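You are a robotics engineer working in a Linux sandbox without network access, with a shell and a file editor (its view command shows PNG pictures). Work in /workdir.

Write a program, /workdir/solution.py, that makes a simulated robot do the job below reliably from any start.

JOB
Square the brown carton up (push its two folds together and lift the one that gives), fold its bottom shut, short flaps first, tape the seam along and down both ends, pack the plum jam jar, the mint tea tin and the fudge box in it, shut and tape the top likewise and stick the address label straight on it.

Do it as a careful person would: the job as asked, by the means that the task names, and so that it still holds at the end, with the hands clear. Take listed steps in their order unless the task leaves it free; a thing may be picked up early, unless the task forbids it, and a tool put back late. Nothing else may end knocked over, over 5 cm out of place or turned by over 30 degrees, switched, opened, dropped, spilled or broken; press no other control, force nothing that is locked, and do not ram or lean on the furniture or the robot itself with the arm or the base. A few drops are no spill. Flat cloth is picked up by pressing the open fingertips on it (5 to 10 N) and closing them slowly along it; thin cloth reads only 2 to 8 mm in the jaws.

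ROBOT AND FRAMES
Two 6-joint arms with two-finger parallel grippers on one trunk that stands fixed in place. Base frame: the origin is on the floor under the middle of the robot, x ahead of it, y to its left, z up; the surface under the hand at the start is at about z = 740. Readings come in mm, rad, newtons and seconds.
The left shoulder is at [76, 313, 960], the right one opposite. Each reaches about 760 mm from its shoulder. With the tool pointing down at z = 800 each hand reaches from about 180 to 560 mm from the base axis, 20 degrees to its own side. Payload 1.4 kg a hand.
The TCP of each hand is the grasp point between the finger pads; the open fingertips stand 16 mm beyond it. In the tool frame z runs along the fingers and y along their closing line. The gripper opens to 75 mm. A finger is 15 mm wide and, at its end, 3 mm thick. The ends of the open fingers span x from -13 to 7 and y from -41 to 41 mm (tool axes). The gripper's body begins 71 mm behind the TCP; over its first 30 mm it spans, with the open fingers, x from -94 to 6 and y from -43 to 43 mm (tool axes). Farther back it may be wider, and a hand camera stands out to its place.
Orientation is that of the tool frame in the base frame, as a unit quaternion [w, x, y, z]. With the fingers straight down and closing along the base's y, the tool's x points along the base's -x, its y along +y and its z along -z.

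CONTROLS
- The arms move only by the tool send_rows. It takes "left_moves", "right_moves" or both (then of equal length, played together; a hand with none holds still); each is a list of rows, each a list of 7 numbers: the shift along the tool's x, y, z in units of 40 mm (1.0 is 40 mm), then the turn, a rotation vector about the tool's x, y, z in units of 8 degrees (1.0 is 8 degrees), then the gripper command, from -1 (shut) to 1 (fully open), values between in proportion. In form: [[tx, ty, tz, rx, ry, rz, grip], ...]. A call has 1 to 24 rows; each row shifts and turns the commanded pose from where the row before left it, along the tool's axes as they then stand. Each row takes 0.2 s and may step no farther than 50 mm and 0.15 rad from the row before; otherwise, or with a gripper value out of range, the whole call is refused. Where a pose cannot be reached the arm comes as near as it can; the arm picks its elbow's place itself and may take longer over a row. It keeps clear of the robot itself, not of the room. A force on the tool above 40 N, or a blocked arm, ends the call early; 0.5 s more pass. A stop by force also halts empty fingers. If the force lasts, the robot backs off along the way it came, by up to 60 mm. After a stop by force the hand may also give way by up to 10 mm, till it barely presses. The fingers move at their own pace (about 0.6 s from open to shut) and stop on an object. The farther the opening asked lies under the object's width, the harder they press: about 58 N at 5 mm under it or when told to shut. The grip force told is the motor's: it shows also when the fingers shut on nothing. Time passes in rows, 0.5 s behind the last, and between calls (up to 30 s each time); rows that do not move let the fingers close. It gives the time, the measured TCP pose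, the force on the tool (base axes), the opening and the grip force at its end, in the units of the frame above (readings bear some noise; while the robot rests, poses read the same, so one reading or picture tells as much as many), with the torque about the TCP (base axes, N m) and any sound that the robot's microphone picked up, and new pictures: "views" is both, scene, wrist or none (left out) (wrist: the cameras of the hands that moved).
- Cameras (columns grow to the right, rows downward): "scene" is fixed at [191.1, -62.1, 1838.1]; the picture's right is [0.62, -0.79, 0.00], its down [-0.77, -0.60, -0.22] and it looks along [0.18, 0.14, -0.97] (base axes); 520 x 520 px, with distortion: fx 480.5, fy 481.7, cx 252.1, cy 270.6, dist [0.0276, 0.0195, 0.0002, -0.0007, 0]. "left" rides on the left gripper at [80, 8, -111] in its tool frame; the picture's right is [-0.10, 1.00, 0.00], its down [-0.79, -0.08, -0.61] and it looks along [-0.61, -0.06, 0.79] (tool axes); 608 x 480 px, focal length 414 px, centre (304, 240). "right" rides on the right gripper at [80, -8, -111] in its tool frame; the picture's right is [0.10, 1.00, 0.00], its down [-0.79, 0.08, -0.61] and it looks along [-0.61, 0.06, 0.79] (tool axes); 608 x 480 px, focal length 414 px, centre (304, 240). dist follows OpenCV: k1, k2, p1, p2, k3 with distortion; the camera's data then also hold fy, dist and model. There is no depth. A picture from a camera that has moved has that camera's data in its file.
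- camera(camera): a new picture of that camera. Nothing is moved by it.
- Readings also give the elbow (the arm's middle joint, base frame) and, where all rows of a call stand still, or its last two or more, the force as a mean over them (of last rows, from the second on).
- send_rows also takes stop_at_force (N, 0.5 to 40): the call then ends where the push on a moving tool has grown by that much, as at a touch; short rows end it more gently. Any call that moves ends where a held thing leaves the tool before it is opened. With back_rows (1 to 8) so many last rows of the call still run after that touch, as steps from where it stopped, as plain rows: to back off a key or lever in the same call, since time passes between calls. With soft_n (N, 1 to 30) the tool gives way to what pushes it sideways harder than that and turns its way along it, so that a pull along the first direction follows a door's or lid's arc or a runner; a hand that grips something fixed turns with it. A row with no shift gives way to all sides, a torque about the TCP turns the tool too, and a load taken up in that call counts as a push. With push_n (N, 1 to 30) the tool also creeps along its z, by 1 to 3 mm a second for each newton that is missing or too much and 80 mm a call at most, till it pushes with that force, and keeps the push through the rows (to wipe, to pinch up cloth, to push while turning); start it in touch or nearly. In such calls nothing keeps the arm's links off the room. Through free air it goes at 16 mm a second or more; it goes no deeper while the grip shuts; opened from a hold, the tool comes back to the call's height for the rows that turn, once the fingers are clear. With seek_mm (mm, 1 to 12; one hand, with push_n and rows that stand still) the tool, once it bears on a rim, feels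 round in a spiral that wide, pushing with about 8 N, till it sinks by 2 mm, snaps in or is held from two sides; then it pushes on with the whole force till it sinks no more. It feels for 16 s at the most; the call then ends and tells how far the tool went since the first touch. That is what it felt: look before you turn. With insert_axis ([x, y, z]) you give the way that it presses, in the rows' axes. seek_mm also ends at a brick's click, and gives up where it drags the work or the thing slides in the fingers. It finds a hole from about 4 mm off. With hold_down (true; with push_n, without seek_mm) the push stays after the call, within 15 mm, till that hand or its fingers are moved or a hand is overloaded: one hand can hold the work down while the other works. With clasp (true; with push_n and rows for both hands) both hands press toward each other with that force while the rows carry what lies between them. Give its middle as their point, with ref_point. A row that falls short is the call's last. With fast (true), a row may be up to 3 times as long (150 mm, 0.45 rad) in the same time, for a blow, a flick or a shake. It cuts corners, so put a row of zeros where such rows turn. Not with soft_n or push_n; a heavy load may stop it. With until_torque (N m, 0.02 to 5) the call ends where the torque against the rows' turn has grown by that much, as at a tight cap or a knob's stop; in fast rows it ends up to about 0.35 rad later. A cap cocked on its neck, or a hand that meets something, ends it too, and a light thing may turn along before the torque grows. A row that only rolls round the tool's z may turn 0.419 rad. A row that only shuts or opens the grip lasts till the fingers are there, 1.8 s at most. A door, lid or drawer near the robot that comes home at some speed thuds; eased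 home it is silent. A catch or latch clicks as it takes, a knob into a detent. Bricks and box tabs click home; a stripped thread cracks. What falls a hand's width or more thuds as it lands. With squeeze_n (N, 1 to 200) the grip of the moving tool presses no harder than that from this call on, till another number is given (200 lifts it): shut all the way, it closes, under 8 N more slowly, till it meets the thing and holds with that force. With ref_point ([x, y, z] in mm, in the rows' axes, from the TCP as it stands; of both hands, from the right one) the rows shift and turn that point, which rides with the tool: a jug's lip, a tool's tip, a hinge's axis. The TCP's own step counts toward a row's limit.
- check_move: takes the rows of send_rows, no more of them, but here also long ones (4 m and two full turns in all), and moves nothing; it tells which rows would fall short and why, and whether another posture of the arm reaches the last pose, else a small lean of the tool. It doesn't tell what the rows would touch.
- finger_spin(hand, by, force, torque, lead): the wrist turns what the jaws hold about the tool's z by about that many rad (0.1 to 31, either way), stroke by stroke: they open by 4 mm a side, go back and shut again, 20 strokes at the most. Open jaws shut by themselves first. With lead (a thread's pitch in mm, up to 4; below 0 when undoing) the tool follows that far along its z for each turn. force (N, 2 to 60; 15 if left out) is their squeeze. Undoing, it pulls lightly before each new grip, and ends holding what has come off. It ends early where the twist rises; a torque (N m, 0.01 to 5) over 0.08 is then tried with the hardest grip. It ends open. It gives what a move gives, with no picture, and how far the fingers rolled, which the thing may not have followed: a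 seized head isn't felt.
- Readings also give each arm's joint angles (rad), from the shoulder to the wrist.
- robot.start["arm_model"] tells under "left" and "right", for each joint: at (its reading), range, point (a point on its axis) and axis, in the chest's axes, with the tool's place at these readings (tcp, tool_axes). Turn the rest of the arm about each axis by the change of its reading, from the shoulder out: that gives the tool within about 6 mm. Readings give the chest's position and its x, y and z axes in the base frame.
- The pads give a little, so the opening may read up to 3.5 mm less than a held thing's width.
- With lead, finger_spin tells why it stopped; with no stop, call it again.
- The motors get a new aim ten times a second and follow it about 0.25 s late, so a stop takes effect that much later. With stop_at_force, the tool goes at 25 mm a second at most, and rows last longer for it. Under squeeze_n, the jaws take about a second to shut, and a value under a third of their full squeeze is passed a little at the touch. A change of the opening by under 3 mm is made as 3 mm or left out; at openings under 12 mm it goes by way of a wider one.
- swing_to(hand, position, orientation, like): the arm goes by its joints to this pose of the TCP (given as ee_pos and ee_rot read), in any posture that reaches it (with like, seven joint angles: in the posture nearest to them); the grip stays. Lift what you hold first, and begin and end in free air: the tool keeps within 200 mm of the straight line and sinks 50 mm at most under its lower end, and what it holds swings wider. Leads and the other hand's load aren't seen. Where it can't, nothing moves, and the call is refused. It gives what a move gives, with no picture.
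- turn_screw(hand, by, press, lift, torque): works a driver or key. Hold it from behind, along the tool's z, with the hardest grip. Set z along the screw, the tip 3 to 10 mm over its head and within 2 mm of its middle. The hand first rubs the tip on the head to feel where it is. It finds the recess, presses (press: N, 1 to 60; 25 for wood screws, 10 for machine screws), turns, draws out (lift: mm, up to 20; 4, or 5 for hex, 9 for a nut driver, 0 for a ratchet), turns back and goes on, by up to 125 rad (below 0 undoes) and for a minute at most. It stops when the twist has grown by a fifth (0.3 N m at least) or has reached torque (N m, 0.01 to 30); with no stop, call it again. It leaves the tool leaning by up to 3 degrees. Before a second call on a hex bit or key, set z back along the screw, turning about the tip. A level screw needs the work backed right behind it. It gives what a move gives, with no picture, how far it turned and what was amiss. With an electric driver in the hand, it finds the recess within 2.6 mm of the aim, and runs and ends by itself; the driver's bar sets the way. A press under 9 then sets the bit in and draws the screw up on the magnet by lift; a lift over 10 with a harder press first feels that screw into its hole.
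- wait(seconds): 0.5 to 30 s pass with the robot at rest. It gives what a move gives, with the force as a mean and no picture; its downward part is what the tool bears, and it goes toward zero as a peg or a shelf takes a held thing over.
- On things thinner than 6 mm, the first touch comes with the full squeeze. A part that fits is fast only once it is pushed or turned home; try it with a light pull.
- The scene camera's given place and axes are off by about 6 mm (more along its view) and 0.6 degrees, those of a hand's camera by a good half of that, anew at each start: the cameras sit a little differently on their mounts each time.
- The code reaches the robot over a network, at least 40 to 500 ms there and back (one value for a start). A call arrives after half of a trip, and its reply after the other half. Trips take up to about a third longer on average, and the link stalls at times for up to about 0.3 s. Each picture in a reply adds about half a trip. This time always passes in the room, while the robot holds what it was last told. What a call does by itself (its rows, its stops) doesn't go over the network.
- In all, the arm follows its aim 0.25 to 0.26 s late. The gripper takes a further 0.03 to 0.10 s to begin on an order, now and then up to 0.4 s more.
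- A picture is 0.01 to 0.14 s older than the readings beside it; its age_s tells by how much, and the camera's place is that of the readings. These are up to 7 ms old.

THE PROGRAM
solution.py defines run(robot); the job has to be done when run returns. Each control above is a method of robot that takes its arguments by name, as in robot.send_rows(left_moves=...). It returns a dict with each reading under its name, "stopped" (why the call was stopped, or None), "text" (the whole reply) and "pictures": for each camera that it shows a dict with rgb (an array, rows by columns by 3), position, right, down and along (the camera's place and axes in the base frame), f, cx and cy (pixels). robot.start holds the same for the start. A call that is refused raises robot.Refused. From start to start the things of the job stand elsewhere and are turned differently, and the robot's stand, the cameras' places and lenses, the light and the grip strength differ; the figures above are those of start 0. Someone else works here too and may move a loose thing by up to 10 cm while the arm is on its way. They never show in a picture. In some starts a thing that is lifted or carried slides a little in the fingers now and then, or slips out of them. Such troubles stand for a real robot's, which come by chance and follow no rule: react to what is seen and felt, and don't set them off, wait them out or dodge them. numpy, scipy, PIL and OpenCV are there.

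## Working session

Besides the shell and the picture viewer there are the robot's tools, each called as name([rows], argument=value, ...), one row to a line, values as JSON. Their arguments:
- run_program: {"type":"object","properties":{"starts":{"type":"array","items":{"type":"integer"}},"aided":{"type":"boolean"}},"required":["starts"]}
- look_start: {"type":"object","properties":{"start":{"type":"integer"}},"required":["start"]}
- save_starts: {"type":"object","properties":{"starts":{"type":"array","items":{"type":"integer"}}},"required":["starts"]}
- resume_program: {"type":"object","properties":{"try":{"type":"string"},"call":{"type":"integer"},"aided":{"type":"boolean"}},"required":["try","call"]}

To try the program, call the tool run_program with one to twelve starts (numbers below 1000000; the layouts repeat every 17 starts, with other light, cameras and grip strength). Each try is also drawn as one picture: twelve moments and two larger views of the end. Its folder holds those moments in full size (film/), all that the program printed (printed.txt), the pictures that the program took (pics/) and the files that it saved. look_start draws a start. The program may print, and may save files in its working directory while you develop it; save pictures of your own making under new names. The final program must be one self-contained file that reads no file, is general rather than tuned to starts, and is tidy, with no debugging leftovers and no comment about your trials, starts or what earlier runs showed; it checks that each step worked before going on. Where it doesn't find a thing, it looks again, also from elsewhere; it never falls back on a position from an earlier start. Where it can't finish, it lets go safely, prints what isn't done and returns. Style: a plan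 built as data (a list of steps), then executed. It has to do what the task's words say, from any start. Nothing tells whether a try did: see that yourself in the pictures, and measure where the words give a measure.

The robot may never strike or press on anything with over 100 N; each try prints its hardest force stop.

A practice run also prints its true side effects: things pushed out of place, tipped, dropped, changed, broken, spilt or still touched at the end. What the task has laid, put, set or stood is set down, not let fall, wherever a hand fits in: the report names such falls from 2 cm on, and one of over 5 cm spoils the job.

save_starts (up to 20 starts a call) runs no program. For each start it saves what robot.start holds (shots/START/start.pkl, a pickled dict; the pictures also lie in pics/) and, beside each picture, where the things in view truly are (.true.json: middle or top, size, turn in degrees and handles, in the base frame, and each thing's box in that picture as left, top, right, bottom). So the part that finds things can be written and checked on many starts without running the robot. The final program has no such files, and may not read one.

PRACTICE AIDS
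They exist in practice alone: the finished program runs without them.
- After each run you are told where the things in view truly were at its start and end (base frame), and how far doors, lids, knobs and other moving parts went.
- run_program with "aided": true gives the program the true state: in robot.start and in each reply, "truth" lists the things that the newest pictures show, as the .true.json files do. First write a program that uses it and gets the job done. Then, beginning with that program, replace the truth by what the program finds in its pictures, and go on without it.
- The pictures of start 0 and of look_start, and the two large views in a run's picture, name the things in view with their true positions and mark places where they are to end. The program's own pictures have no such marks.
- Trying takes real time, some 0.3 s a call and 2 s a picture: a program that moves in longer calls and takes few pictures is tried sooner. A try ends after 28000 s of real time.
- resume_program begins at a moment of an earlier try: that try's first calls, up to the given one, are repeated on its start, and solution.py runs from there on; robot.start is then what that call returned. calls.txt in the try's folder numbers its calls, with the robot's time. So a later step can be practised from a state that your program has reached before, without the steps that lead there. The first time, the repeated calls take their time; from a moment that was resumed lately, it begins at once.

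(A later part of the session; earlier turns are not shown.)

```bash
cd /workdir; cat src/kin.py src/cam.py src/body.py
```

```text
import contextlib
import itertools
import re

import cv2
import numpy as np
from scipy.optimize import least_squares
from scipy.spatial.transform import Rotation

# ---------------------------------------------------------------- geometry (mm, degrees)

X, Y, Z = np.eye(3)
HANDS = ("left", "right")
OTHER = {"left": "right", "right": "left"}
FINGERS_DOWN = np.diag([-1.0, 1.0, -1.0])


class Failed(Exception):
    """A step could not be done."""


class Blocked(Failed):
    """No free way was found; nothing has moved."""


def vec(*a):
    return np.array(a, float)


def norm(v):
    return np.linalg.norm(v, axis=-1)


def unit(v):
    v = np.asarray(v, float)
    return v / norm(v)[..., None]


def sin(deg):
    return np.sin(np.radians(deg))


def cos(deg):
    return np.cos(np.radians(deg))


def bearing(v):
    return np.degrees(np.arctan2(v[1], v[0]))


def wrap(deg, period=360.0):
    return (deg + period / 2) % period - period / 2


def about(k, rad):
    """Rotation matrices about the k-th axis."""
    c, s = np.cos(rad), np.sin(rad)
    i, j = (k + 1) % 3, (k + 2) % 3
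    R = np.zeros(np.shape(rad) + (3, 3))
    R[..., k, k] = 1
    R[..., i, i] = R[..., j, j] = c
    R[..., i, j], R[..., j, i] = -s, s
    return R


def rx(deg):
    return about(0, np.radians(deg))


def ry(deg):
    return about(1, np.radians(deg))


def rz(deg):
    return about(2, np.radians(deg))


def rotvec(R):
    return np.degrees(Rotation.from_matrix(R).as_rotvec())


def from_rotvec(deg):
    return Rotation.from_rotvec(np.radians(deg)).as_matrix()


def pose(p=(0, 0, 0), R=np.eye(3)):
    p = np.asarray(p, float)
    T = np.zeros(np.broadcast_shapes(p.shape[:-1], R.shape[:-2]) + (4, 4))
    T[..., :3, :3], T[..., :3, 3], T[..., 3, 3] = R, p, 1
    return T


def flat(x, y, yaw=0.0, z=0.0):
    return pose(np.stack(np.broadcast_arrays(x, y, z), -1), rz(yaw))


def inv(T):
    return np.linalg.inv(T)


def apply(T, p):
    return np.asarray(p, float) @ T[:3, :3].T + T[:3, 3]


def shifted(T, d):
    return pose(T[..., :3, 3] + d, T[..., :3, :3])


def blend(A, B, s):
    return pose(A[:3, 3] * (1 - s) + B[:3, 3] * s,
                A[:3, :3] @ from_rotvec(s * rotvec(A[:3, :3].T @ B[:3, :3])))


def gap(A, B):
    """Distance and angle between two poses."""
    return norm(A[:3, 3] - B[:3, 3]), norm(rotvec(A[:3, :3].T @ B[:3, :3]))


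def turned(R):
    return pose((0, 0, 0), R)


def axes_zx(z, x):
    z = unit(z)
    x = unit(x - z * np.sum(x * z, -1, keepdims=True))
    return np.stack([x, np.cross(z, x), z], -1)


def down(yaw=0.0, lean=0.0, roll=0.0):
    """Fingers down; lean swings the tips towards yaw, roll turns the hand about its fingers."""
    return rz(yaw) @ ry(-np.asarray(lean)) @ rz(roll) @ FINGERS_DOWN


def grid(*values):
    """All combinations of the values, one array for each."""
    return np.array(list(itertools.product(*values)), float).T


# ---------------------------------------------------------------- arm model (joints in rad)

SIDE = {"left": -1.0, "right": 1.0}
LOW = vec(-2.583, -1.536, 0.035, -1.536, 0.035, -2.059)
HIGH = vec(3.019, 2.059, 3.054, 1.536, 3.107, 2.059)
STIFFNESS = vec(80, 80, 80, 10, 10, 10)
UPPER, FORE, FORE_UP, WRIST, REACH, CRANK = 264.0, 245.0, 60.0, 74.0, 166.3, 44.0
TOOL_AT_ZERO = np.column_stack([-Z, Y, X])
BASE_SHIFT = {hand: np.zeros(3) for hand in HANDS}  # set by the calibration


def arm_base(hand):
    return vec(60.0, -300.0 * SIDE[hand], 960.0) + BASE_SHIFT[hand]


def chain(hand, q):
    """Tool pose, a point on each joint's axis, and each axis."""
    s, q = SIDE[hand], np.moveaxis(q, -1, 0)
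    R1 = about(2, s * q[0])
    shoulder = arm_base(hand) + R1 @ (20.0 * X)
    elbow = shoulder + R1 @ about(1, q[1]) @ (UPPER * Z)
    pitch = q[1] + q[2] - np.pi / 2
    wrist = elbow + R1 @ about(1, pitch) @ vec(FORE, 0, FORE_UP)
    R4 = R1 @ about(1, pitch + q[3])
    centre = wrist + R4 @ (WRIST * X)
    R = R4 @ about(2, -s * (q[4] - np.pi / 2)) @ about(0, s * q[5]) @ TOOL_AT_ZERO
    across = R1[..., 1]
    points = np.stack([0 * centre + arm_base(hand), shoulder, elbow, wrist, centre, centre], -2)
    axes = np.stack([s * R1[..., 2], across, across, across, -s * R4[..., 2], s * R[..., 2]], -2)
    return pose(centre + R @ vec(CRANK, 0, REACH), R), points, axes


def fk(hand, q):
    return chain(hand, q)[0]


def ik(hand, T):
    """Joint angles of the elbow-up posture; beyond reach the elbow comes out straight."""
    s, R = SIDE[hand], T[..., :3, :3]
    w = T[..., :3, 3] - R @ vec(CRANK, 0, REACH) - arm_base(hand)
    a = np.arctan2(w[..., 1], w[..., 0])
    M = about(2, -a) @ R @ TOOL_AT_ZERO.T
    pitch = np.arctan2(-M[..., 2, 0], M[..., 0, 0])
    pitch = pitch + 2 * np.pi * (pitch < -np.pi / 2)
    r = norm(w[..., :2]) - 20.0 - WRIST * np.cos(pitch)
    h = w[..., 2] + WRIST * np.sin(pitch)
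    d, fore = np.hypot(r, h), np.hypot(FORE, FORE_UP)
    q2 = np.arctan2(r, h) - np.arccos(np.clip((UPPER**2 + d * d - fore**2) / (2 * UPPER * d), -1, 1))
    q3 = np.arccos(np.clip((d * d - UPPER**2 - fore**2) / (2 * UPPER * fore), -1, 1)) + np.arctan2(FORE_UP, FORE)
    return np.stack([s * a, q2, q3, pitch - q2 - q3 + np.pi / 2,
                     np.pi / 2 - s * np.arcsin(np.clip(M[..., 1, 0], -1, 1)),
                     s * np.arctan2(-M[..., 1, 2], M[..., 1, 1])], -1)


def margin(q):
    """How far the joints stand inside their ranges and the arm's stretch."""
    return np.minimum(np.minimum(q - LOW, HIGH - q).min(-1), q[..., 2] - 0.45)


def torques(hand, q, force, point):
    _, p, a = chain(hand, q)
    lever = (np.asarray(point)[..., None, :] - p) / 1000.0
    return np.sum(a * np.cross(lever, np.asarray(force)[..., None, :]), -1)


def give(hand, T, direction):
    """By how many mm the fingertips yield to a newton."""
    return 1000 * np.sum(torques(hand, ik(hand, T), direction, T[..., :3, 3]) ** 2 / STIFFNESS, -1)


def loaded(hand, T, force, point=(-3.0, 0.0, 16.0)):
    """The aim with which the soft arm stands at T while it exerts force at a point of the tool."""
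    q = ik(hand, T)
    return fk(hand, q + torques(hand, q, force, T[..., :3, :3] @ point + T[..., :3, 3]) / STIFFNESS)

# ---------------------------------------------------------------- cameras


JAW_OUTLINE = ((8, 18, 3), (-12, 18, 3), (8, -52, 24), (-96, -52, 24))


class View:
    """One picture with the camera that took it."""

    def __init__(self, pic):
        self.rgb = np.asarray(pic["rgb"])
        self.K = np.array([[pic["f"], 0, pic["cx"]], [0, pic.get("fy", pic["f"]), pic["cy"]], [0, 0, 1.0]])
        self.dist = np.array(pic.get("dist", np.zeros(5)), float)
        u, _, vt = np.linalg.svd(np.column_stack([pic["right"], pic["down"], pic["along"]]))
        self.T = pose(pic["position"], u @ vt)
        self.hand, self.covers = None, []

    def free_mask(self, pad=4.0):
        """255 where the hand's own gripper does not show."""
        mask = np.full(self.rgb.shape[:2], 255, np.uint8)
        if not self.hand:
            return mask
        for s in (1, -1):
            corners = [(x, s * (self.opening / 2 + y), z) for x, z, thick in JAW_OUTLINE for y in (-pad, thick + pad)]
            c = apply(inv(self.held), corners) + vec(0, -pad, 0)
            px = c[:, :2] / c[:, 2:] * self.K[0, 0] + self.K[:2, 2]
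            cv2.fillConvexPoly(mask, cv2.convexHull(px.astype(np.int32)), 0)
        mask[-105:] = 0
        return mask

    def project(self, pts):
        c = apply(inv(self.T), pts)
        z = np.maximum(c[..., 2], 1.0)
        x, y = c[..., 0] / z, c[..., 1] / z
        k1, k2, p1, p2, k3 = self.dist
        r2 = np.minimum(x * x + y * y, 1.5)
        g = 1 + r2 * (k1 + r2 * (k2 + r2 * k3))
        xd = x * g + 2 * p1 * x * y + p2 * (r2 + 2 * x * x)
        yd = y * g + p1 * (r2 + 2 * y * y) + 2 * p2 * x * y
        return np.stack([self.K[0, 0] * xd + self.K[0, 2] - 0.5, self.K[1, 1] * yd + self.K[1, 2] - 0.5], -1)

    def rays(self, px):
        px = np.asarray(px, float)
        n = cv2.undistortPoints((px + 0.5).reshape(-1, 1, 2), self.K, self.dist).reshape(px.shape)
        return np.concatenate([n, np.ones(px.shape[:-1] + (1,))], -1) @ self.T[:3, :3].T

    def on_level(self, px, z):
        d = self.rays(px)
        return self.T[:3, 3] + d * ((z - self.T[2, 3]) / d[..., 2])[..., None]

    def sample(self, pts, img=None, border=0):
        px = self.project(pts).astype(np.float32)
        return cv2.remap(self.rgb if img is None else img, px[..., 0], px[..., 1], cv2.INTER_LINEAR,
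                         borderValue=border)

# ---------------------------------------------------------------- shapes and clearance

TABLE = 740.0
OPEN = 75.0
TIP = vec(-3.0, 0.0, 16.0)
TOE = vec(5.0, 0.0, 15.0)  # the corner of the fingers' ends on the camera's side
FINGERTIP = np.array([  # x, y beyond the pad, z, radius
    [-10, 1.5, 13, 3], [4, 1.5, 13, 3], [-15, 3, 4, 4], [-6, 3, 4, 4], [3, 3, 4, 4]], float)
FINGER = np.array([
    [-22, 5, -7, 6], [-11, 5, -7, 6], [1, 5, -7, 6], [-33, 8, -21, 8], [-17, 8, -21, 8], [-1, 8, -21, 8],
    [-50, 10, -37, 10], [-27, 10, -37, 10], [-3, 10, -37, 10], [-86, 12, -54, 13], [-60, 12, -54, 13],
    [-33, 12, -54, 13], [-6, 12, -54, 13], [3, 20, -54, 5], [3, 15, -38, 4]], float)
PALM = np.array([[x, y, -72, 15] for x in (-83, -46, -9) for y in (-31, 0, 31)]
                + [[x, y, -62, 6] for x in (-90, 2) for y in (-39, 39)] + [[-84, 0, -94, 16], [-44, 0, -105, 31], [-44, 0, -135, 31], [-44, 0, -168, 31]]
                + [[x, 0, -118, 7] for x in (0, 20, 40, 60)] + [[86, 0, -115, 22]], float)
N_TIP, N_FINGER = 2 * len(FINGERTIP), 2 * (len(FINGERTIP) + len(FINGER))
LINK_RADII = vec(38, 36, 30, 36, 36, 32, 32, 34, 38, 42, 48, 40, 40, 50, 50)
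NOTHING = np.zeros((0, 4))


YAW, LEAN, TWIST = grid(range(-180, 180, 15), range(0, 91, 10), range(-180, 180, 20))
YAW, LEAN, TWIST = (a[(LEAN > 0) | (YAW == 0)] for a in (YAW, LEAN, TWIST))
ATTITUDES = down(YAW, LEAN, TWIST - YAW)


def tip_at(p, R):
    """The tool pose that puts the middle of the fingers' ends at p."""
    return pose(np.asarray(p, float) - R @ TIP, R)


def overhang(normal, R):
    """How far the corners of the shut fingers' ends stand out against a surface's normal."""
    return np.sum(np.abs(np.sum(R * normal[..., None], -2)) * vec(9, 3, 0), -1, keepdims=True)


def touch_at(p, normal, R):
    """The tool pose in which the shut fingers' ends just touch a surface at p."""
    return tip_at(p + normal * overhang(normal, R), R)


def toes(p, towards, slant, lean, side):
    """Poses with the toe at p, the fingers' flat slanting towards a direction, and the fingers leaning across it."""
    R = axes_zx(towards * sin(slant)[:, None] - Z * cos(slant)[:, None], side[:, None] * np.cross(Z, towards)) @ ry(-lean)
    return pose(p - R @ TOE, R)


def hand_balls(opening):
    jaws = [(part + vec(0, opening / 2, 0, 0)) * vec(1, s, 1, 1) for part in (FINGERTIP, FINGER) for s in (1, -1)]
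    return np.vstack(jaws + [PALM])


def placed(T, balls):
    p = balls[:, :3] @ np.swapaxes(T[..., :3, :3], -1, -2) + T[..., None, :3, 3]
    return np.concatenate([p, np.broadcast_to(balls[:, 3:], p.shape[:-1] + (1,))], -1)


def body(hand, q, opening, load=NOTHING):
    """Spheres round the fingertips, the fingers, the hand, the arm and the load, in this order."""
    T, p, a = chain(hand, q)
    p, a = np.moveaxis(p, -2, 0), np.moveaxis(a, -2, 0)
    ahead = -SIDE[hand] * a[4]
    pts = [p[4] + ahead * 50, p[4] + ahead * 72, (p[3] + p[4]) / 2, p[3] + a[3] * 15, p[3] - a[3] * 15]
    pts += [p[3] + (p[2] - p[3]) * s for s in (0.15, 0.32, 0.5, 0.7, 0.85, 1.0)]
    pts += [p[2] + (p[1] - p[2]) * s for s in (0.3, 0.6, 1.0)] + [p[0] - 40 * Z]
    pts = np.stack(pts, -2)
    links = np.concatenate([pts, np.broadcast_to(LINK_RADII[:, None], pts.shape[:-1] + (1,))], -1)
    return np.concatenate([placed(T, hand_balls(opening)), links, placed(T, load)], -2)


def bulky(balls):
    """The robot keeps its arms' links farther from each other than they need to be."""
    return balls + np.where(balls[..., 3:] < 30, 4, 28) * vec(0, 0, 0, 1)


class Box:
    def __init__(self, T, size):
        self.T, self.half = T, np.asarray(size, float) / 2

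    def distance(self, balls):
        d = np.abs((balls[..., :3] - self.T[:3, 3]) @ self.T[:3, :3]) - self.half
        return (norm(np.maximum(d, 0)) + np.minimum(d.max(-1), 0) - balls[..., 3]).min(-1)

    def hides(self, points, eye):
        start, d = apply(inv(self.T), points), (eye - points) @ self.T[:3, :3] + 1e-9
        near, far = np.sort([(-self.half - start) / d, (self.half - start) / d], 0)
        return np.maximum(near.max(-1), 3 / norm(d)) < np.minimum(far.min(-1), 1)


class Balls:
    def __init__(self, balls):
        self.balls = balls

    def distance(self, balls):
        a, b = balls[..., :3], self.balls[:, :3]
        squared = np.sum(a * a, -1)[..., None] + np.sum(b * b, -1) - 2 * a @ b.T
        return ((np.sqrt(np.maximum(squared, 0)) - self.balls[:, 3]).min(-1) - balls[..., 3]).min(-1)

    def hides(self, points, eye):
        d, centres = unit(points - eye), self.balls[:, :3] - eye
        depth = np.clip(d @ centres.T, 0, norm(points - eye)[:, None] - 3)
        return (norm(centres - depth[..., None] * d[:, None]) < self.balls[:, 3]).any(-1)


class Chest(Box):
    """The plate that carries the arms; their own mounts do not count against it."""

    def __init__(self):
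        super().__init__(pose((59, 0, 860)), (238, 840, 72))

    def distance(self, balls):
        return super().distance(balls + (balls[..., 3:] == LINK_RADII[-1]) * vec(0, 0, 500, 0))


def standing(T, size, foot=TABLE):
    """A box that stands where T does."""
    return Box(pose((T[0, 3], T[1, 3], foot + size[2] / 2), T[:3, :3]), size)


def clearance(balls, shapes):
    return np.min([s.distance(balls) for s in shapes] + [np.full(balls.shape[:-2], 999.0)], 0)


LATTICE = grid(np.linspace(-1, 1, 7), (-1, 1), np.linspace(-1, 1, 4)).T
CHEST = Chest()
TABLETOP = Box(pose((500, 0, TABLE - 100)), (3000, 3000, 200))


# ---------------------------------------------------------------- paths

def between(a, b, step=0.04):
    return np.linspace(a, b, int(np.abs(b - a).max() / step) + 2)


def find_path(start, goal, room, rng):
    """Joint waypoints from start to goal; room tells for postures how much clearance they have to spare."""
    ends = np.minimum(room(np.array([start, goal])), 0) - 1.5

    def free(a, b):
        q = between(a, b)
        allowed = [slack * np.clip(1.5 - np.abs(q - end).max(1) / 0.25, 0, 1) for end, slack in zip((start, goal), ends)]
        return np.all(room(q) >= np.minimum(*allowed))

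    trees = [[(start, None)], [(goal, None)]]
    path = [start, goal] if free(start, goal) else None
    for n in range(2500):
        if path:
            break
        grown, far = trees[n % 2], trees[1 - n % 2]
        aim = start + (goal - start) * rng.random() + rng.normal(0, 0.25 + n / 1500, 6) - vec(0, 0.2, 0.1, 0, 0, 0)
        near = min(grown, key=lambda node: norm(node[0] - aim))
        aim = near[0] + (aim - near[0]) * min(1, rng.uniform(0.15, 0.9) / norm(aim - near[0]))
        aim = np.clip(aim, np.maximum(LOW, vec(-9, -9, 0.5, -9, -9, -9)) + 0.12, HIGH - 0.12)
        if not free(near[0], aim):
            continue
        grown.append((aim, near))
        meet = min(far, key=lambda node: norm(node[0] - aim))
        if free(aim, meet[0]):
            halves = [[], []]
            for half, node in zip(halves, (grown[-1], meet)[::-1 if n % 2 else 1]):
                while node:
                    half.append(node[0])
                    node = node[1]
            path = halves[0][::-1] + halves[1]
    if not path:
        raise Blocked("no free way for the arm")
    short = [path[0]]
    while len(path) > 1:
        path = path[next((k for k in range(len(path) - 1, 1, -1) if free(path[0], path[k])), 1):]
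        short.append(path[0])
    return short
```

```bash
cd /workdir; cat src/arm.py
```

```text
# ---------------------------------------------------------------- moving the arms

FRICTION_LAG = np.radians([0.25, 0.55, 0.54, 0.45, 0.42, 0.32])
ROWS_PER_CALL = 24
CAMERA_PLACE = vec(80, 0, -111)
SIGHT_ANGLE = 21.0
PARKED = vec(-0.42, -0.41, 2.02, 1.15, 0.81, -1.05)
UNLOADED = 0.0, np.zeros(3)


class Arm:
    """One arm. Its aim and pose are true ones; its command is in terms of the motors' readings."""

    def __init__(self, hand, reply):
        self.hand = hand
        self.offset = np.zeros(6)
        self.mount = np.eye(4)
        self.trim = np.zeros(6)
        self.opening = OPEN
        self.holds, self.load, self.weight = False, NOTHING, UNLOADED
        self.read(reply)
        self.halt()

    def read(self, reply):
        self.reading = np.array(reply[self.hand + "_joint angles"])[[0, 1, 3, 4, 5, 6]]
        self.width = reply[self.hand + "_grip_width"]

    def halt(self):
        """After a stop the command is about where the arm stands."""
        self.command, self.aim, self.unsure = fk(self.hand, self.reading), self.pose, True
        self.heading = np.zeros(6)

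    def recalibrate(self, offset, mount, shift):
        aim, command = ik(self.hand, self.aim) - self.offset, ik(self.hand, self.command)
        self.offset, self.mount, BASE_SHIFT[self.hand] = offset, mount, shift
        self.aim, self.command = fk(self.hand, aim + offset), fk(self.hand, command)

    @property
    def q(self):
        return self.reading + self.offset

    @property
    def pose(self):
        return fk(self.hand, self.q)

    @property
    def tip(self):
        return apply(self.pose, TIP)

    def balls(self):
        return body(self.hand, self.q, self.width, self.load)

    def effort(self, point=TIP):
        """The force that the arm exerts at a point of the tool, from how far it trails its aim."""
        arms = np.array([torques(self.hand, self.q, f, apply(self.pose, point)) for f in np.eye(3)]).T
        weight = 1 / (STIFFNESS * FRICTION_LAG)
        lag = ik(self.hand, self.aim) - self.q
        return np.linalg.lstsq(arms * weight[:, None], lag * STIFFNESS * weight, rcond=None)[0]

    def weigh(self):
        weight, middle = self.weight
        self.weight = weight + np.clip(self.effort(middle)[2], -weight / 2, weight / 2), middle

    def learn(self, share):
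        """In free air, take a share of what the joints fall short into the coming commands."""
        short = ik(self.hand, self.aim) - self.q
        if np.abs(short).max() < 0.06:
            self.trim = np.clip(self.trim + share * short, -0.06, 0.06)

    def rows(self, aims, openings):
        """The rows that lead through the aims, leaning against the joints' friction."""
        rows = []
        for T, self.opening in zip(aims, openings):
            q = ik(self.hand, T)
            self.heading = np.clip(self.heading + (q - ik(self.hand, self.aim)) / 0.0015, -1, 1)
            sag = torques(self.hand, q, self.weight[0] * Z, apply(T, self.weight[1])) / STIFFNESS
            order = q - self.offset + self.heading * FRICTION_LAG + self.trim + sag
            command = fk(self.hand, np.clip(order, LOW + 0.01, HIGH - 0.01))
            command = blend(self.command, command, 1 / max(*(gap(self.command, command) / vec(49, 8.5)), 1))
            D = inv(self.command) @ command
            rows.append([*(D[:3, 3] / 40).tolist(), *(rotvec(D[:3, :3]) / 8).tolist(), 2 * self.opening / OPEN - 1])
            self.command, self.aim = command, T
        return rows


class Body:
    """Both arms, the cameras, and what is known to stand in the way."""

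    def __init__(self, robot):
        self.robot = robot
        self.arms = {h: Arm(h, robot.start) for h in HANDS}
        self.things = {"table": [TABLETOP]}
        self.rng = np.random.default_rng(0)
        self.worth = 0.0

    def call(self, name, **args):
        reply = getattr(self.robot, name)(**args)
        if "left_joint angles" in reply:
            for arm in self.arms.values():
                arm.read(reply)
        return reply

    def shapes(self, but=()):
        return [CHEST] + [s for name, parts in self.things.items() if name not in but for s in parts]

    def move(self, step=25.0, turn=6.0, hold=0, opening=None, ramp=False, squeeze=None, **paths):
        """Lead one hand or both straight through their poses; with ramp the opening changes in step with them."""
        paths = {h: np.reshape(p, (-1, 4, 4)) for h, p in paths.items()}
        aims = {h: [self.arms[h].aim] for h in paths}
        for k in range(len(next(iter(paths.values())))):
            n = int(max(np.max(gap(aims[h][-1], paths[h][k]) / vec(step, turn)) for h in paths) - 1e-3) + 1
            for h in paths:
                aims[h] += [blend(aims[h][-1], paths[h][k], i / n) for i in range(1, n + 1)]
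        openings = {}
        for h in paths:
            shares = np.minimum(np.arange(1, len(aims[h]) + hold) / (len(aims[h]) - 1 if ramp else 1), 1)
            openings[h] = self.arms[h].opening + shares * (0 if opening is None else opening - self.arms[h].opening)
            aims[h] = aims[h][1:] + aims[h][-1:] * hold
            if margin(ik(h, np.array(aims[h]))).min() < -0.1:
                raise Failed(f"the {h} arm cannot reach")
        extra = {"squeeze_n": squeeze} if squeeze else {}
        done = 0
        while done < len(aims[h]):
            rows = {h + "_moves": self.arms[h].rows(aims[h][done:done + ROWS_PER_CALL], openings[h][done:].tolist()) for h in paths}
            reply, played = self.call("send_rows", **rows, **extra), ROWS_PER_CALL
            if reply["stopped"] or opening is None and "out of reach" in reply["text"]:
                for h in paths:
                    self.arms[h].halt()
                brushed = re.search(r"row (\d+).*left the tool", reply["stopped"] or "")
                if not brushed or any(self.arms[h].holds for h in paths):
                    raise Failed(reply["stopped"] or "the arm fell short of its way")
                played = int(brushed[1])
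            done += played

    def grasp(self, hand, narrowest, widest, what, away, squeeze=200):
        """Shut the hand on a thing of a known width; having missed it, open and go away."""
        arm, opening = self.arms[hand], self.arms[hand].opening
        if not narrowest < self.grip(hand, 0, squeeze) < widest:
            self.release(hand, opening, away)
            raise Failed(f"the fingers missed {what}")
        arm.holds = True

    def grip(self, hand, opening, squeeze=200):
        self.move(opening=opening, squeeze=squeeze, hold=1, **{hand: self.arms[hand].aim})
        return self.arms[hand].width

    def release(self, hand, opening, *away):
        """Open the hand and withdraw it. Opening under load shifts the command, so it is set anew afterwards."""
        arm = self.arms[hand]
        arm.holds, arm.load, arm.weight = False, NOTHING, UNLOADED
        self.move(hold=1, **{hand: arm.aim})
        self.grip(hand, opening)
        self.move(step=20, **{hand: away})
        self.swing(hand, ik(hand, arm.aim))

    def ease(self, **goals):
        """In free air, go in stages, each of which makes up for what the one before fell short."""
        starts = {h: self.arms[h].aim for h in goals}
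        for share in (0.45, 0.75, 1):
            self.move(step=10, hold=1, **{h: blend(starts[h], T, share) for h, T in goals.items()})
            for h in goals:
                self.arms[h].learn(0.7)

    def swing(self, hand, q):
        """Go by the joints, which also makes the command exactly known."""
        arm = self.arms[hand]
        order = np.clip(q - arm.offset, LOW + 0.05, HIGH - 0.05)
        T = fk(hand, order)
        self.call("swing_to", hand=hand, position=(T[:3, 3] - BASE_SHIFT[hand]).tolist(),
                  like=np.insert(order, 2, 0).tolist(),
                  orientation=np.roll(Rotation.from_matrix(T[:3, :3]).as_quat(), 1).tolist())
        arm.command, arm.aim, arm.unsure = T, fk(hand, order + arm.offset), False

    def room(self, hand, q, opening, but=(), touching=(), holding=(), load=None, other=None, near=(), avoid=()):
        """The clearance of postures from the things, the other arm and the shapes to avoid.

        The fingers may be holding some things, and their tips touching some things and the shapes in near.
        """
        balls = body(hand, q, opening, self.arms[hand].load if load is None else load)
        shapes = [*self.shapes((*but, *touching, *holding)), *avoid]
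        arms = [] if "arm" in but else [Balls(bulky(self.arms[OTHER[hand]].balls() if other is None else other))]
        lean = balls[..., N_TIP:, :].copy()
        lean[..., :N_FINGER - N_TIP, 3] -= 9
        return np.min([clearance(balls, shapes), clearance(bulky(balls), arms),
                       clearance(lean, [*near, *(s for n in touching for s in self.things[n])]),
                       clearance(balls[..., N_FINGER:, :], [s for n in holding for s in self.things[n]])], 0)

    def travel(self, hand, T, opening=None, but=(), step=40.0):
        """Go to a pose by a free way."""
        arm = self.arms[hand]
        widths = {arm.width, arm.width if opening is None else opening}
        start = ik(hand, arm.aim)
        path = find_path(start, ik(hand, T),
                         lambda q: np.min([self.room(hand, q, w, but) for w in widths], 0) - 18, self.rng)
        q = np.vstack([between(a, b, 0.02)[1:] for a, b in zip(path, path[1:])])
        poses, aims = fk(hand, q), [arm.aim]
        for A, B in zip(poses, poses[1:]):
            if np.max(gap(aims[-1], B) / vec(step, step / 6)) > 1:
                aims.append(A)
        self.move(step=42, turn=7, hold=1, opening=opening, **{hand: aims[1:] + [T]})
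        if not arm.unsure:
            arm.learn(0.6)
        elif self.room(hand, arm.q, arm.width) > 15:
            self.swing(hand, ik(hand, T))

    def look(self, hand):
        """A picture of a hand's camera, placed where the camera truly is."""
        arm = self.arms[hand]
        view = View(self.call("camera", camera=hand)["pictures"][hand])
        view.hand, view.reading, view.opening = hand, arm.reading, arm.width
        view.held = inv(shifted(fk(hand, arm.reading), -BASE_SHIFT[hand])) @ view.T
        view.T = arm.pose @ view.held @ arm.mount
        view.covers = [Balls(self.arms[OTHER[hand]].balls() + vec(0, 0, 0, 5))]
        return view

    def choose(self, hand, paths, opening, cost=0.0, want=15.0, also=None, avoid=None, **how):
        """Of the paths (options by poses) the one that the arm does with most to spare, and its worth.

        The worth is 0 less the cost where there is plenty of reach and room, and under -5 where either is lacking.
        For each pose, also may list shapes that only the fingertips are to touch, and avoid those that nothing is to.
        """
        q = ik(hand, paths)
        reach = margin(q - self.arms[hand].offset).min(-1)
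        hope = np.minimum(reach, 0.3) / 0.3 - 1 - cost - 10 * (reach < 0.09)
        order, best = np.argsort(-hope), (None, -5.01)
        for part in np.array_split(order, len(order) // 250 + 1):
            worth = hope[part]
            for k in np.argsort(np.arange(q.shape[1])[::-1] % 3, kind="stable"):
                part, worth = part[worth > best[1]], worth[worth > best[1]]
                if len(part):
                    room = self.room(hand, q[part, k], opening, near=also[k] if also else (), avoid=avoid[k] if avoid else (), **how)
                    worth = np.minimum(worth, hope[part] + 2 * np.minimum(room, want) / want - 2 - 5 * (room < 0))
            if len(part):
                best = max(best, (part[worth.argmax()], worth.max()), key=lambda option: option[1])
        return best

    def best(self, hand, paths, *args, **how):
        k, worth = self.choose(hand, paths, *args, **how)
        if worth < -5:
            raise Failed(f"no room or reach for the {hand} hand")
        self.worth += worth
        return paths[k]

    def best_of(self, plan, options, enough=None):
        """Of the plans that can be made for the options (or of the first so many), the one with most to spare."""
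        before, rated = self.worth, []
        for option in options:
            self.worth = before
            with contextlib.suppress(Failed):
                made = plan(*option)
                rated.append((self.worth, made))
            if len(rated) == enough:
                break
        if not rated:
            raise Failed("no room or reach for the hands")
        self.worth, made = max(rated, key=lambda option: option[0])
        return made

    def best_place(self, places, plan, enough=12):
        return self.best_of(lambda *place: (plan(vec(*place)), vec(*place)), places, enough)[1]

    def feel_down(self, **poses):
        """Set the fingertips down from above their poses; gives the poses at the height where they landed."""
        self.ease(**{h: shifted(T, 8 * Z) for h, T in poses.items()})
        self.move(step=4, hold=1, **{h: [T, loaded(h, shifted(T, -2 * Z), -2.5 * Z, TOE)] for h, T in poses.items()})
        return {h: shifted(T, Z * (apply(self.arms[h].pose, TOE) - apply(T, TOE))) for h, T in poses.items()}

    def look_at(self, hand, target, distance, yaw=None, dip=55.0, roll=0.0, opening=OPEN, but=()):
        """A picture of the target from about that far, looking along yaw and down by dip."""
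        if yaw is None:
            yaw = bearing(target - arm_base(hand))
        far, turn, tilt, twist = grid((0.85, 1, 1.2), range(-60, 61, 15), range(-24, 25, 12), range(-60, 61, 30))
        R = down(yaw + turn, 90 - dip - tilt, roll + twist) @ ry(SIGHT_ANGLE)
        sight = down(yaw + turn, 90 - dip - tilt)[:, :, 2]
        eye = target - sight * (distance * far)[:, None]
        poses = pose(eye - R @ CAMERA_PLACE, R)
        line = np.linspace(eye, target, 8, axis=1)[:, :-1]
        hidden = Balls(self.arms[OTHER[hand]].balls()).distance(np.concatenate([line, line[..., :1] * 0 + 50], -1)) < 0
        cost = np.abs(turn) / 90 + np.abs(tilt) / 50 + np.abs(twist) / 100 + 2 * np.abs(far - 1) + 2 * hidden
        T, = self.best(hand, poses[:, None], opening, cost, want=35, but=but)
        self.travel(hand, T, opening, but)
        return self.look(hand)

    def park(self, hand):
        """Take a hand out of the way, to where its camera still sees the work."""
        self.travel(hand, fk(hand, PARKED))

    def reach(self, poses, opening):
        """Bring both hands to their poses, first the one whose way is free."""
        openings = opening if isinstance(opening, dict) else dict.fromkeys(poses, opening)
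        try:
            for hand, T in poses.items():
                self.travel(hand, T, openings[hand])
        except Blocked:
            self.park(list(poses)[-1])
            for hand, T in poses.items():
                self.travel(hand, T, openings[hand])

    def need_room(self, boxes, spare, but=()):
        points = np.vstack([apply(b.T, LATTICE * b.half) for b in boxes])
        room = clearance(np.c_[points, np.zeros(len(points))], self.shapes(("table", "carton", *but)))
        if room < spare:
            raise Failed("no room for the carton")
        self.worth += min(room, 40) / 40 - 1

    def need_table(self, *points):
        if min(cv2.pointPolygonTest(self.table, (p[0], p[1]), True) for p in points) < 12:
            raise Failed("too near the table's edge")
```

```bash
cd /workdir; cat src/carton.py src/square.py src/turn.py src/gun.py
```

```text
# ---------------------------------------------------------------- the carton's shape

LONG, SHORT, BOARD, FLAP = 220.0, 150.0, 3.5, 76.0
WALL_LENGTH = vec(LONG, SHORT, LONG, SHORT)
HALF_DEPTH = vec(50.5, 47.0, 50.5, 47.0)
LYING = np.column_stack([-Y, Z, -X])


def panel_frames(shear, flaps):
    """Frames of the four walls, then of the upper and the lower flaps: x along the hinge, y inward, z outward."""
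    shear, flaps = np.asarray(shear, float)[..., None], np.asarray(flaps, float)
    across = vec(-1, 0, 1, 0) * SHORT / 2
    walls = flat(vec(0, 1, 0, -1) * LONG / 2 + across * cos(shear), across * sin(shear),
                 vec(0, 0, 180, 180) + vec(0, 1, 0, 1) * shear)
    upper = walls @ pose(HALF_DEPTH[:, None] * Z, rx(-flaps[..., :4]))
    lower = walls @ turned(ry(180)) @ pose(HALF_DEPTH[:, None] * Z, rx(-flaps[..., 4:]))
    return np.concatenate(np.broadcast_arrays(walls, upper, lower), -3)


def lying_pose(place, shear):
    """The carton's frame when it lies on the wall whose middle is at place (x, y, yaw), its bottom to the robot."""
    offset = np.stack(np.broadcast_arrays(0.0, -SHORT / 2 * cos(shear), TABLE + BOARD + SHORT / 2 * sin(shear)), -1)
    return flat(*place) @ pose(offset, LYING)


class Carton:
    """Walls 0 and 2 are the long ones. Flaps 0 to 3 are at the end being worked on; 0 degrees is open, 90 shut."""

    def __init__(self, T, shear=90.0, flaps=(0,) * 8):
        self.T, self.shear, self.flaps = T, shear, np.array(flaps, float)

    @property
    def taped(self):
        return self.flaps[4:].min() > 60

    def frames(self):
        return self.T @ panel_frames(self.shear, self.flaps)

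    def shapes(self, but=()):
        parts = [((0, -BOARD / 2, 0), (a, BOARD, 2 * h)) for a, h in zip(WALL_LENGTH, HALF_DEPTH)]
        parts += [((0, -BOARD / 2, FLAP / 2), (a - 2 * BOARD, BOARD, FLAP)) for a in np.tile(WALL_LENGTH, 2)]
        return [Box(F @ pose(p), size) for k, (F, (p, size)) in enumerate(zip(self.frames(), parts)) if k not in but]

    def base(self):
        """Place (x, y, yaw) of the wall that the lying carton rests on."""
        return vec(*self.frames()[0, :2, 3], bearing(-self.T[:3, 2]))

# ---------------------------------------------------------------- squaring the carton

TABLE_FRICTION = 0.55
FLAP_END = HALF_DEPTH[0] + FLAP
LOOSENED, PAST_SQUARE, FULLY_BENT = 44.0, 104.0, 135.0
BUT_CARTON = dict(but=("arm", "carton"), touching=("table",))


def lying(place, shear):
    return Carton(lying_pose(place, shear), shear)


def along_short_wall(shear, radius=SHORT, out=BOARD):
    """A point on the short wall that rises, in the frame of the wall that lies on the table."""
    return vec(0, -LONG / 2 - radius * cos(shear) - out * sin(shear), TABLE + BOARD + radius * sin(shear) - out * cos(shear))


def to_far_fold(shear):
    return unit(vec(0, LONG + SHORT * cos(shear), -SHORT * sin(shear)))


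def plan_slide(job, carton, goal):
    start, end, paths = flat(*carton.base()), flat(*goal), {}
    top = TABLE + 2 * BOARD + SHORT * sin(carton.shear) * vec(0.2, 1)
    for hand, y, z in zip(HANDS, (80, -150), top):
        spots = np.array([[apply(F, (x, y, z + up)) for F, up in ((start, 50), (start, 0), (end, 0), (end, 50))]
                          for x in (0, 45, 95)])
        options = touch_at(spots[:, None], Z, ATTITUDES[:, None]).reshape(-1, 4, 4, 4)
        other = body("left", ik("left", paths["left"]), 0).reshape(-1, 4) if paths else None
        paths[hand] = job.best(hand, options, 0, np.add.outer((0, 0.2, 0.5), LEAN / 60).ravel(), other=other,
                               but=("carton",) if paths else ("arm", "carton"), touching=("table",))
    return paths


def slide(job, goal):
    """Press on the flat carton with both hands and draw it to the goal."""
    paths = plan_slide(job, job.carton, goal)
    job.reach({h: P[0] for h, P in paths.items()}, 0)
    drag = {h: 5 * (1.1 * TABLE_FRICTION * unit(P[2, :3, 3] - P[1, :3, 3]) - Z) for h, P in paths.items()}
    job.move(step=8, hold=1, **{h: [P[1], loaded(h, P[1], -5 * Z), loaded(h, P[1], drag[h]), loaded(h, P[2], drag[h])]
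                                for h, P in paths.items()})
    job.move(step=12, **{h: [loaded(h, P[2], -3 * Z), P[2], P[3]] for h, P in paths.items()})


def plan_loosening(job, carton):
    F = flat(*carton.base())
    pin, fold = apply(F, (-FLAP_END - 9, -15, TABLE + 3)), apply(F, vec(-20, -LONG / 2 - SHORT - 10, TABLE + 3))
    job.need_table(pin, fold)
    slant, lean, side = grid((22, 27, 32), range(0, 51, 10), (1, -1))
    left, = job.best("left", toes(pin, F[:3, 0], slant, lean, side)[:, None], 0,
                     abs(slant - 27) / 20 + abs(lean - 15) / 100, want=12, **BUT_CARTON)
    slant, lean, side = grid((28, 35, 42), range(0, 41, 10), (1, -1))
    right, = job.best("right", toes(fold, F[:3, 1], slant, lean, side)[:, None], 0,
                      abs(slant - 42) / 30 + abs(lean - 10) / 60, want=12, **BUT_CARTON)
    return dict(left=left, right=right)


def loosen(job):
    """Dead flat, the folds only lock when pushed: hold the lower flap by its bare rim and raise the free fold."""
    ahead, across = flat(*job.carton.base())[:3, :2].T
    poses = plan_loosening(job, job.carton)
    job.reach({h: shifted(T, 40 * Z) for h, T in poses.items()}, 0)
    left, right = job.feel_down(**poses).values()
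    job.move(step=6, left=[shifted(left, 6 * Z), shifted(left, 6 * Z - 18 * ahead)], right=[shifted(right, 2 * Z)] * 2)
    job.ease(left=shifted(left, 6 * Z + 3 * ahead))
    job.move(step=3, hold=1, left=shifted(left, 6 * Z + 15 * ahead))
    pin = pose(job.arms["left"].pose[:3, 3] - 3 * Z, left[:3, :3])
    job.move(step=4, hold=1, left=[pin, loaded("left", pin, ahead - 11 * Z, TOE)])
    pinned = 1.3 < (apply(job.arms["left"].pose, TOE) - apply(left, TOE))[2] < 6.5
    right = shifted(right, 1.5 * Z + 9 * across)
    turn = flat(0, 0, bearing(ahead))[:3, :3]

    def lifted(shear):
        push = min(2 + shear / 6, 6) * turn @ to_far_fold(shear)
        way = turn @ (along_short_wall(shear) - along_short_wall(2))
        return loaded("right", shifted(right, way), push + Z, TOE), loaded("left", pin, ahead - 11 * Z - push * vec(0.5, 0.5, 0), TOE)

    if pinned:
        job.move(step=3, right=right)
        arc = [lifted(s) for s in np.linspace(2, LOOSENED, 8)]
        job.move(step=6, hold=3, right=[a[0] for a in arc], left=[a[1] for a in arc])
        job.move(step=10, right=[a[0] for a in arc[:1:-1]], left=[a[1] for a in arc[:1:-1]])
    job.move(step=10, left=[pin, shifted(pin, 6 * Z - 15 * ahead), shifted(pin, 50 * Z - 25 * ahead)],
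             right=[shifted(right, 20 * Z - 5 * across), shifted(right, 25 * Z - 10 * across), shifted(right, 60 * Z - 10 * across)])
    if not pinned:
        raise Failed("the fingertip missed the lower flap's rim")


def plan_bending(job, carton, shear):
    """The right hand's way with the free fold as the carton is bent to that shear, and the shears on it."""
    F = flat(*carton.base())
    shears = np.linspace(carton.shear, shear, int(shear - carton.shear) // 7 + 2)
    for s in shears[::-5]:
        job.need_room(lying(carton.base(), s).shapes(), 8)
    spots = [along_short_wall(s) + vec(-15, -3, -12) if s < 90 else along_short_wall(s, SHORT - 12, BOARD + 3) - 15 * X
             for s in shears]
    spots = apply(F, [spots[0] - 10 * Y] + spots)
    spots[:, 2] = np.maximum(spots[:, 2], TABLE + 6)
    slant, lean, side = grid((8, 14, 20), range(0, 51, 10), (1, -1))
    options = np.stack([toes(p, F[:3, 1], slant, lean, side) for p in spots], 1)
    return job.best("right", options, 0, abs(slant - 14) / 20 + abs(lean - 10) / 100, want=12, **BUT_CARTON), shears


def bend(job, left, press, right, shears, seconds):
    """While the left hand holds, the right one pushes the free fold along its arc, and lets it back."""
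    turn = rz(job.carton.base()[2])
    job.reach(dict(right=shifted(right[0], 45 * Z)), 0)
    job.ease(right=right[0])
    dips = np.interp(shears, (0, 90, FULLY_BENT), (-4, 27, 65))
    sizes = np.interp(shears, (shears[0], shears[0] + 25, 100, 125, FULLY_BENT), (2, 6.5, 5.5, 6, 10))
    pushes = [size * turn @ vec(0, cos(dip), -sin(dip)) for size, dip in zip(sizes, dips)]
    job.move(step=7, hold=1, right=[loaded("right", shifted(T, 4 * turn @ Y), f, TOE) for T, f in zip(right[1:], pushes)],
             left=[loaded("left", left, -press * Z - f * vec(0.6, 0.6, 0), TOE) for f in pushes])
    job.watch()
    job.call("wait", seconds=seconds)
    back = right[1:][shears > shears[-1] - 62][::-1]
    job.move(step=8, right=[*back, shifted(back[-1], 45 * Z - 15 * turn @ Y)])
    job.move(step=10, left=[left, shifted(left, -15 * left[:3, 2] + 5 * Z), shifted(left, -70 * left[:3, 2])])


def plan_pushing(job, carton):
    F = flat(*carton.base())
    stop = apply(F, (-15, LONG / 2 + 8, TABLE + 3))
    job.need_table(stop)
    slant, lean, side = grid((30, 38, 46), range(0, 41, 10), (1, -1))
    left, = job.best("left", toes(stop, -F[:3, 1], slant, lean, side)[:, None], 0, abs(slant - 42) / 25 + lean / 100,
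                     want=12, **BUT_CARTON)
    return left, *plan_bending(job, carton, PAST_SQUARE)


def push_folds(job):
    """One hand stops a fold; the other pushes the opposite fold towards it and lifts it till the carton is square."""
    left, *way = plan_pushing(job, job.carton)
    job.reach(dict(left=shifted(left, 40 * Z)), 0)
    left = job.feel_down(left=left)["left"]
    job.move(step=8, left=loaded("left", left, -9 * Z, TOE))
    bend(job, left, 9, *way, 3)


def plan_setting(job, carton):
    place = carton.base()
    depth, k = grid((15, 28, 40), range(len(ATTITUDES)))
    R = ATTITUDES[k.astype(int)]
    spots = apply(flat(*place), np.c_[depth - FLAP_END, 0 * k + 15, 0 * k + TABLE + BOARD])
    touch = touch_at(spots, Z, R)
    options = np.stack([shifted(touch, 25 * Z - 60 * R[:, :, 2]), shifted(touch, 20 * Z), touch], 1)
    walls = [lying(place, s).shapes(but=(0, 4)) for s in (carton.shear, carton.shear, FULLY_BENT)]
    walls[2] += walls[0]
    left = job.best("left", options, 0, (40 - depth) / 40 + LEAN[k.astype(int)] / 80, want=12, also=walls, **BUT_CARTON)
    return left, *plan_bending(job, carton, FULLY_BENT)


def set_square(job):
    """The creases spring back, so hold the carton down from inside and bend it well past square."""
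    left, *way = plan_setting(job, job.carton)
    job.reach(dict(left=left[0]), 0)
    job.move(step=10, left=[left[1], left[2], loaded("left", left[2], -13 * Z)])
    bend(job, left[2], 13, *way, 15)

# ---------------------------------------------------------------- turning the carton

CLAMP_DIP = 0.19  # fingers that point down more steeply slide on a wall
CLAMP_OPENING, CLAMP_FORCE, CARTON_WEIGHT = 50.0, 7.0, 1.5


def upright(place, shut_below=False):
    """The frame of a carton that stands at place (x, y, yaw), on its open flaps or on its shut end."""
    return flat(*place, TABLE + (HALF_DEPTH[0] + BOARD if shut_below else FLAP_END))


def corners(carton):
    return np.vstack([apply(b.T, grid((-1, 1), (-1, 1), (-1, 1)).T * b.half) for b in carton.shapes()])


def tumbling(carton, goal, lifts):
    """The carton on its way to the goal, its lowest corner that high over the table."""
    way = [Carton(blend(carton.T, goal, s), carton.shear, carton.flaps) for s in np.linspace(0, 1, len(lifts))]
    for c, lift in zip(way, lifts):
        c.T = shifted(c.T, (TABLE + lift - corners(c)[:, 2].min()) * Z)
    return way


def plan_standing_up(job, carton, place):
    way = tumbling(carton, upright(place), (0, 5, 15, 20, 20, 15, 0))
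    for c in way[1:]:
        job.need_room(c.shapes(), 10)
    job.need_table(*corners(way[-1]))
    along, slant, side, first, last = grid((-35, 0, 35), range(-60, 61, 10), (0, 180), (-8, -16, -24), (-8, 0, 8, 14))
    cost = abs(along) / 100 + abs(slant) / 120 + abs(first) / 40 + abs(last) / 20
    grasp = pinches(along, slant, side)
    bends = np.outer((1, 0.6, 0.2, 0, 0, 0, 0), first) + np.outer((0, 0, 0, 0, 0.3, 0.7, 1), last)
    poses = [c.frames()[6] @ turned(rx(-b)) @ grasp for c, b in zip(way, bends)]
    poses[0] = pose((way[0].frames()[6] @ grasp)[:, :3, 3], poses[0][:, :3, :3])
    paths = np.stack([poses[0] @ pose(-60 * Z), *poses, poses[-1] @ pose(-60 * Z)], 1)
    walls = [c.shapes(but=(6,)) for c in (way[0], *way, way[-1])]
    return job.best_of(lambda hand: (hand, job.best(hand, paths, 40, cost, also=walls, but=("arm", "carton"))), zip(HANDS))


def stand_up(job, place):
    """Pinch the upper long flap of the bottom and stand the carton on its other end."""
    hand, path = plan_standing_up(job, job.carton, place)
    job.park(OTHER[hand])
    job.travel(hand, path[0], 40)
    job.ease(**{hand: path[1]})
    job.grasp(hand, 1, 7, "the flap", path[0])
    job.move(step=14, turn=4, hold=1, **{hand: path[2:-1]})
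    job.release(hand, 30, path[-1])


def plan_clamping(job, carton, goal, level, lifts=(0, 10, 14, 14, 14, 10, 0)):
    """Both hands' ways as they clamp the long walls: one with open fingers turns the carton, the other is its pivot."""
    way = tumbling(carton, goal, lifts)
    for c in way[1:]:
        job.need_room(c.shapes(), 10)
    job.need_table(*corners(way[-1]))
    stages, off = [way[0], *way, way[-1]], np.outer(np.r_[35, np.zeros(len(way)), 35], Z)
    shares, walls = np.r_[0, np.linspace(0, 1, len(way)), 1], [c.shapes() for c in stages]

    def faces(hand):
        out = -SIDE[hand] * np.sign(carton.T[1, 1]) * Y
        return np.array([c.T for c in stages]) @ pose(out * (SHORT / 2 + BOARD) - level * Z, axes_zx(out, X))

    def driving(hand):
        spin, *keys = grid(range(0, 360, 15), *[(-40, -26, -14, -7, 0, 7, 14, 26, 40)] * 3)
        tilts = np.array(keys).T @ [np.interp(shares, (0, 0.5, 1), k) for k in np.eye(3)]
        paths = faces(hand) @ touch_at(off, Z, rz(spin)[:, None] @ ry(tilts) @ FINGERS_DOWN)
        cost = np.abs(tilts).max(1) / 90 + np.ptp(tilts, axis=1) / 120 + 30 * np.maximum(-paths[..., 2, 2].min(1) - CLAMP_DIP, 0)
        return job.best(hand, paths, CLAMP_OPENING, cost, also=walls, but=("arm", "carton"))

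    def pivoting(hand):
        F = faces(hand)
        slant, dip, roll = grid(range(-48, 49, 6), (0, 5, 8, 11), range(-180, 180, 20))
        R = down(bearing(-F[:, :3, 2].mean(0)) + slant, 90 - dip, roll)
        paths = touch_at((F @ pose(off))[:, :3, 3], F[:, :3, 2], R[:, None])
        return job.best(hand, paths, 0, abs(slant) / 70 + dip / 60, also=walls, but=("arm", "carton"))

    return job.best_of(lambda hand: (hand, {hand: driving(hand), OTHER[hand]: pivoting(OTHER[hand])}), zip(HANDS))


def clamp_and_carry(job, goal, level):
    driver, paths = plan_clamping(job, job.carton, goal, level)
    print('#',driver,[(h,margin(ik(h,P)-job.arms[h].offset).round(2).min(),job.room(h,ik(h,P),50*(h==driver),but=('arm','carton')).min().round(),np.degrees(ik(h,P[[1,4,7]])[:,3:]).round().tolist()) for h,P in paths.items()])
    job.reach({h: P[0] for h, P in paths.items()}, {driver: CLAMP_OPENING, OTHER[driver]: 0})
    job.ease(**{h: blend(P[1], P[0], 0.15) for h, P in paths.items()})
    inward = {h: unit(carried(paths[OTHER[h]], TIP) - carried(paths[h], TIP)) for h in HANDS}
    pressing = {h: loaded(h, P, CLAMP_FORCE * inward[h]) for h, P in paths.items()}
    bearing_up = {h: loaded(h, P, CLAMP_FORCE * inward[h] + CARTON_WEIGHT / 2 * Z) for h, P in paths.items()}
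    job.move(step=6, hold=1, **{h: [paths[h][1], pressing[h][1]] for h in HANDS})
    job.watch(); show(job)
    job.move(step=12, turn=4, hold=1, **{h: bearing_up[h][1:5] for h in HANDS})
    job.watch(); show(job)
    job.move(step=12, turn=4, hold=1, **{h: [*bearing_up[h][5:-1], shifted(pressing[h][-2], -4 * Z)] for h in HANDS})
    job.watch(); show(job)
    job.move(step=8, **{h: paths[h][-2:] for h in HANDS})

# ---------------------------------------------------------------- the tape gun

# The gun's frame: origin in the handle's middle, x towards the roll, y to its upper side, z up as it lies.
ROLL, ROLLER = vec(119.5, 22.5, 0), vec(229, -41.5, 0)
ROLL_RADIUS, ROLLER_RADIUS, GUN_LEVEL = 55.0, 12.5, TABLE + 29
GUN_WEIGHT, GUN_MIDDLE = 4.0, vec(110, 0, -5)
GUN_BALLS = np.array([(x, 0, 0, 14) for x in range(-48, 60, 20)]
                     + [(*(ROLL + p), 15) for z in (-14, 14) for p in circle(40, z, 10)]
                     + [(*(ROLLER + (x, y, z)), 12) for x, y in ((0, 0), (-8, 18), (-35, 12), (-65, 16)) for z in (-17, 17)])
TAPING_GRASP = pose((38, 0, -6), down(0, 10, 180))
SHIFTING_GRASPS = pose((22, 0, -4), down(0, np.arange(20, 51, 10)))


def lying_gun(place):
    return flat(*place, GUN_LEVEL)


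def pick_and_place(starts, ends, lift):
    """Hand poses for moving a thing: before the grasp, at it, lifted, over the goal, at it, and withdrawn."""
    return np.stack([starts @ pose(-60 * Z), starts, shifted(starts, lift * Z), shifted(ends, lift * Z), ends,
                     ends @ pose(-60 * Z)], -3)


def plan_gun_shift(job, start, goal):
    A, B = lying_gun(start), lying_gun(goal)
    way = np.vstack([placed(blend(A, B, s), GUN_BALLS) for s in np.linspace(0.25, 1, 4)])
    if clearance(way, job.shapes(("gun", "table"))) < 12:
        raise Failed("no room for the tape gun")
    job.need_table(*apply(B, [ROLL + 30 * X, ROLL - 50 * Y, ROLL - 50 * X, ROLLER]))
    return job.best("right", pick_and_place(A @ SHIFTING_GRASPS, B @ SHIFTING_GRASPS, 14), 55, but=("gun", "arm"), touching=("table",))


def plan_gun_grasp(job, place):
    T = lying_gun(place) @ TAPING_GRASP
    return job.best("right", np.array([[T @ pose(-60 * Z), T, shifted(T, 110 * Z)]]), 55, but=("gun", "arm"), touching=("table",))


def gun_spot(job, home):
    """A place near the gun's own where it can be taken the other way round, as taping needs."""
    dx, dy, yaw = grid(range(-60, 101, 20), range(-120, 61, 20), range(20, 91, 10))
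    spots = home + np.c_[dx, dy, yaw]
    grasps = lying_gun(spots.T) @ TAPING_GRASP
    cost = norm((spots - home) * (1, 1, 2)) / 400 - np.minimum(margin(ik("right", grasps)), 0.3) / 0.15
    return job.best_place(spots[np.argsort(cost)][:300], lambda spot: (plan_gun_grasp(job, spot), plan_gun_shift(job, home, spot)), 6)


def take_handle(job, above, T):
    job.travel("right", above, 55)
    job.ease(right=T)
    job.grasp("right", 15, 27, "the tape gun's handle", above)
    job.arms["right"].weight = GUN_WEIGHT, apply(inv(T) @ lying_gun(job.gun), GUN_MIDDLE)


def leave_handle(job, T, place):
    job.move(step=8, hold=1, right=T)
    job.release("right", 55, T @ pose(-60 * Z))
    job.gun, job.things["gun"] = place, [Balls(placed(lying_gun(place), GUN_BALLS))]


def shift_gun(job, goal):
    path = plan_gun_shift(job, job.gun, goal)
    take_handle(job, *path[:2])
    job.move(step=12, turn=5, right=path[2:4])
    leave_handle(job, path[4], goal)


def take_gun(job):
    path = plan_gun_grasp(job, job.gun)
    take_handle(job, *path[:2])
    del job.things["gun"]
    job.gun_in_hand = inv(TAPING_GRASP)
    job.arms["right"].load = placed(job.gun_in_hand, GUN_BALLS)
    job.move(step=15, hold=1, right=path[2])
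    job.arms["right"].weigh()


def put_gun_down(job):
    T = lying_gun(job.gun) @ inv(job.gun_in_hand)
    job.travel("right", shifted(T, 70 * Z))
    job.ease(right=shifted(T, 12 * Z))
    leave_handle(job, T, job.gun)


def gun_at(seam, x, z, steep):
    """The gun with its roller at x along the seam and z over it, and its handle raised by steep."""
    R = ry(-np.asarray(steep, float)) @ np.column_stack([-X, Z, Y])
    return seam @ pose(np.stack(np.broadcast_arrays(x, 0, z), -1) - R @ ROLLER, R)
```

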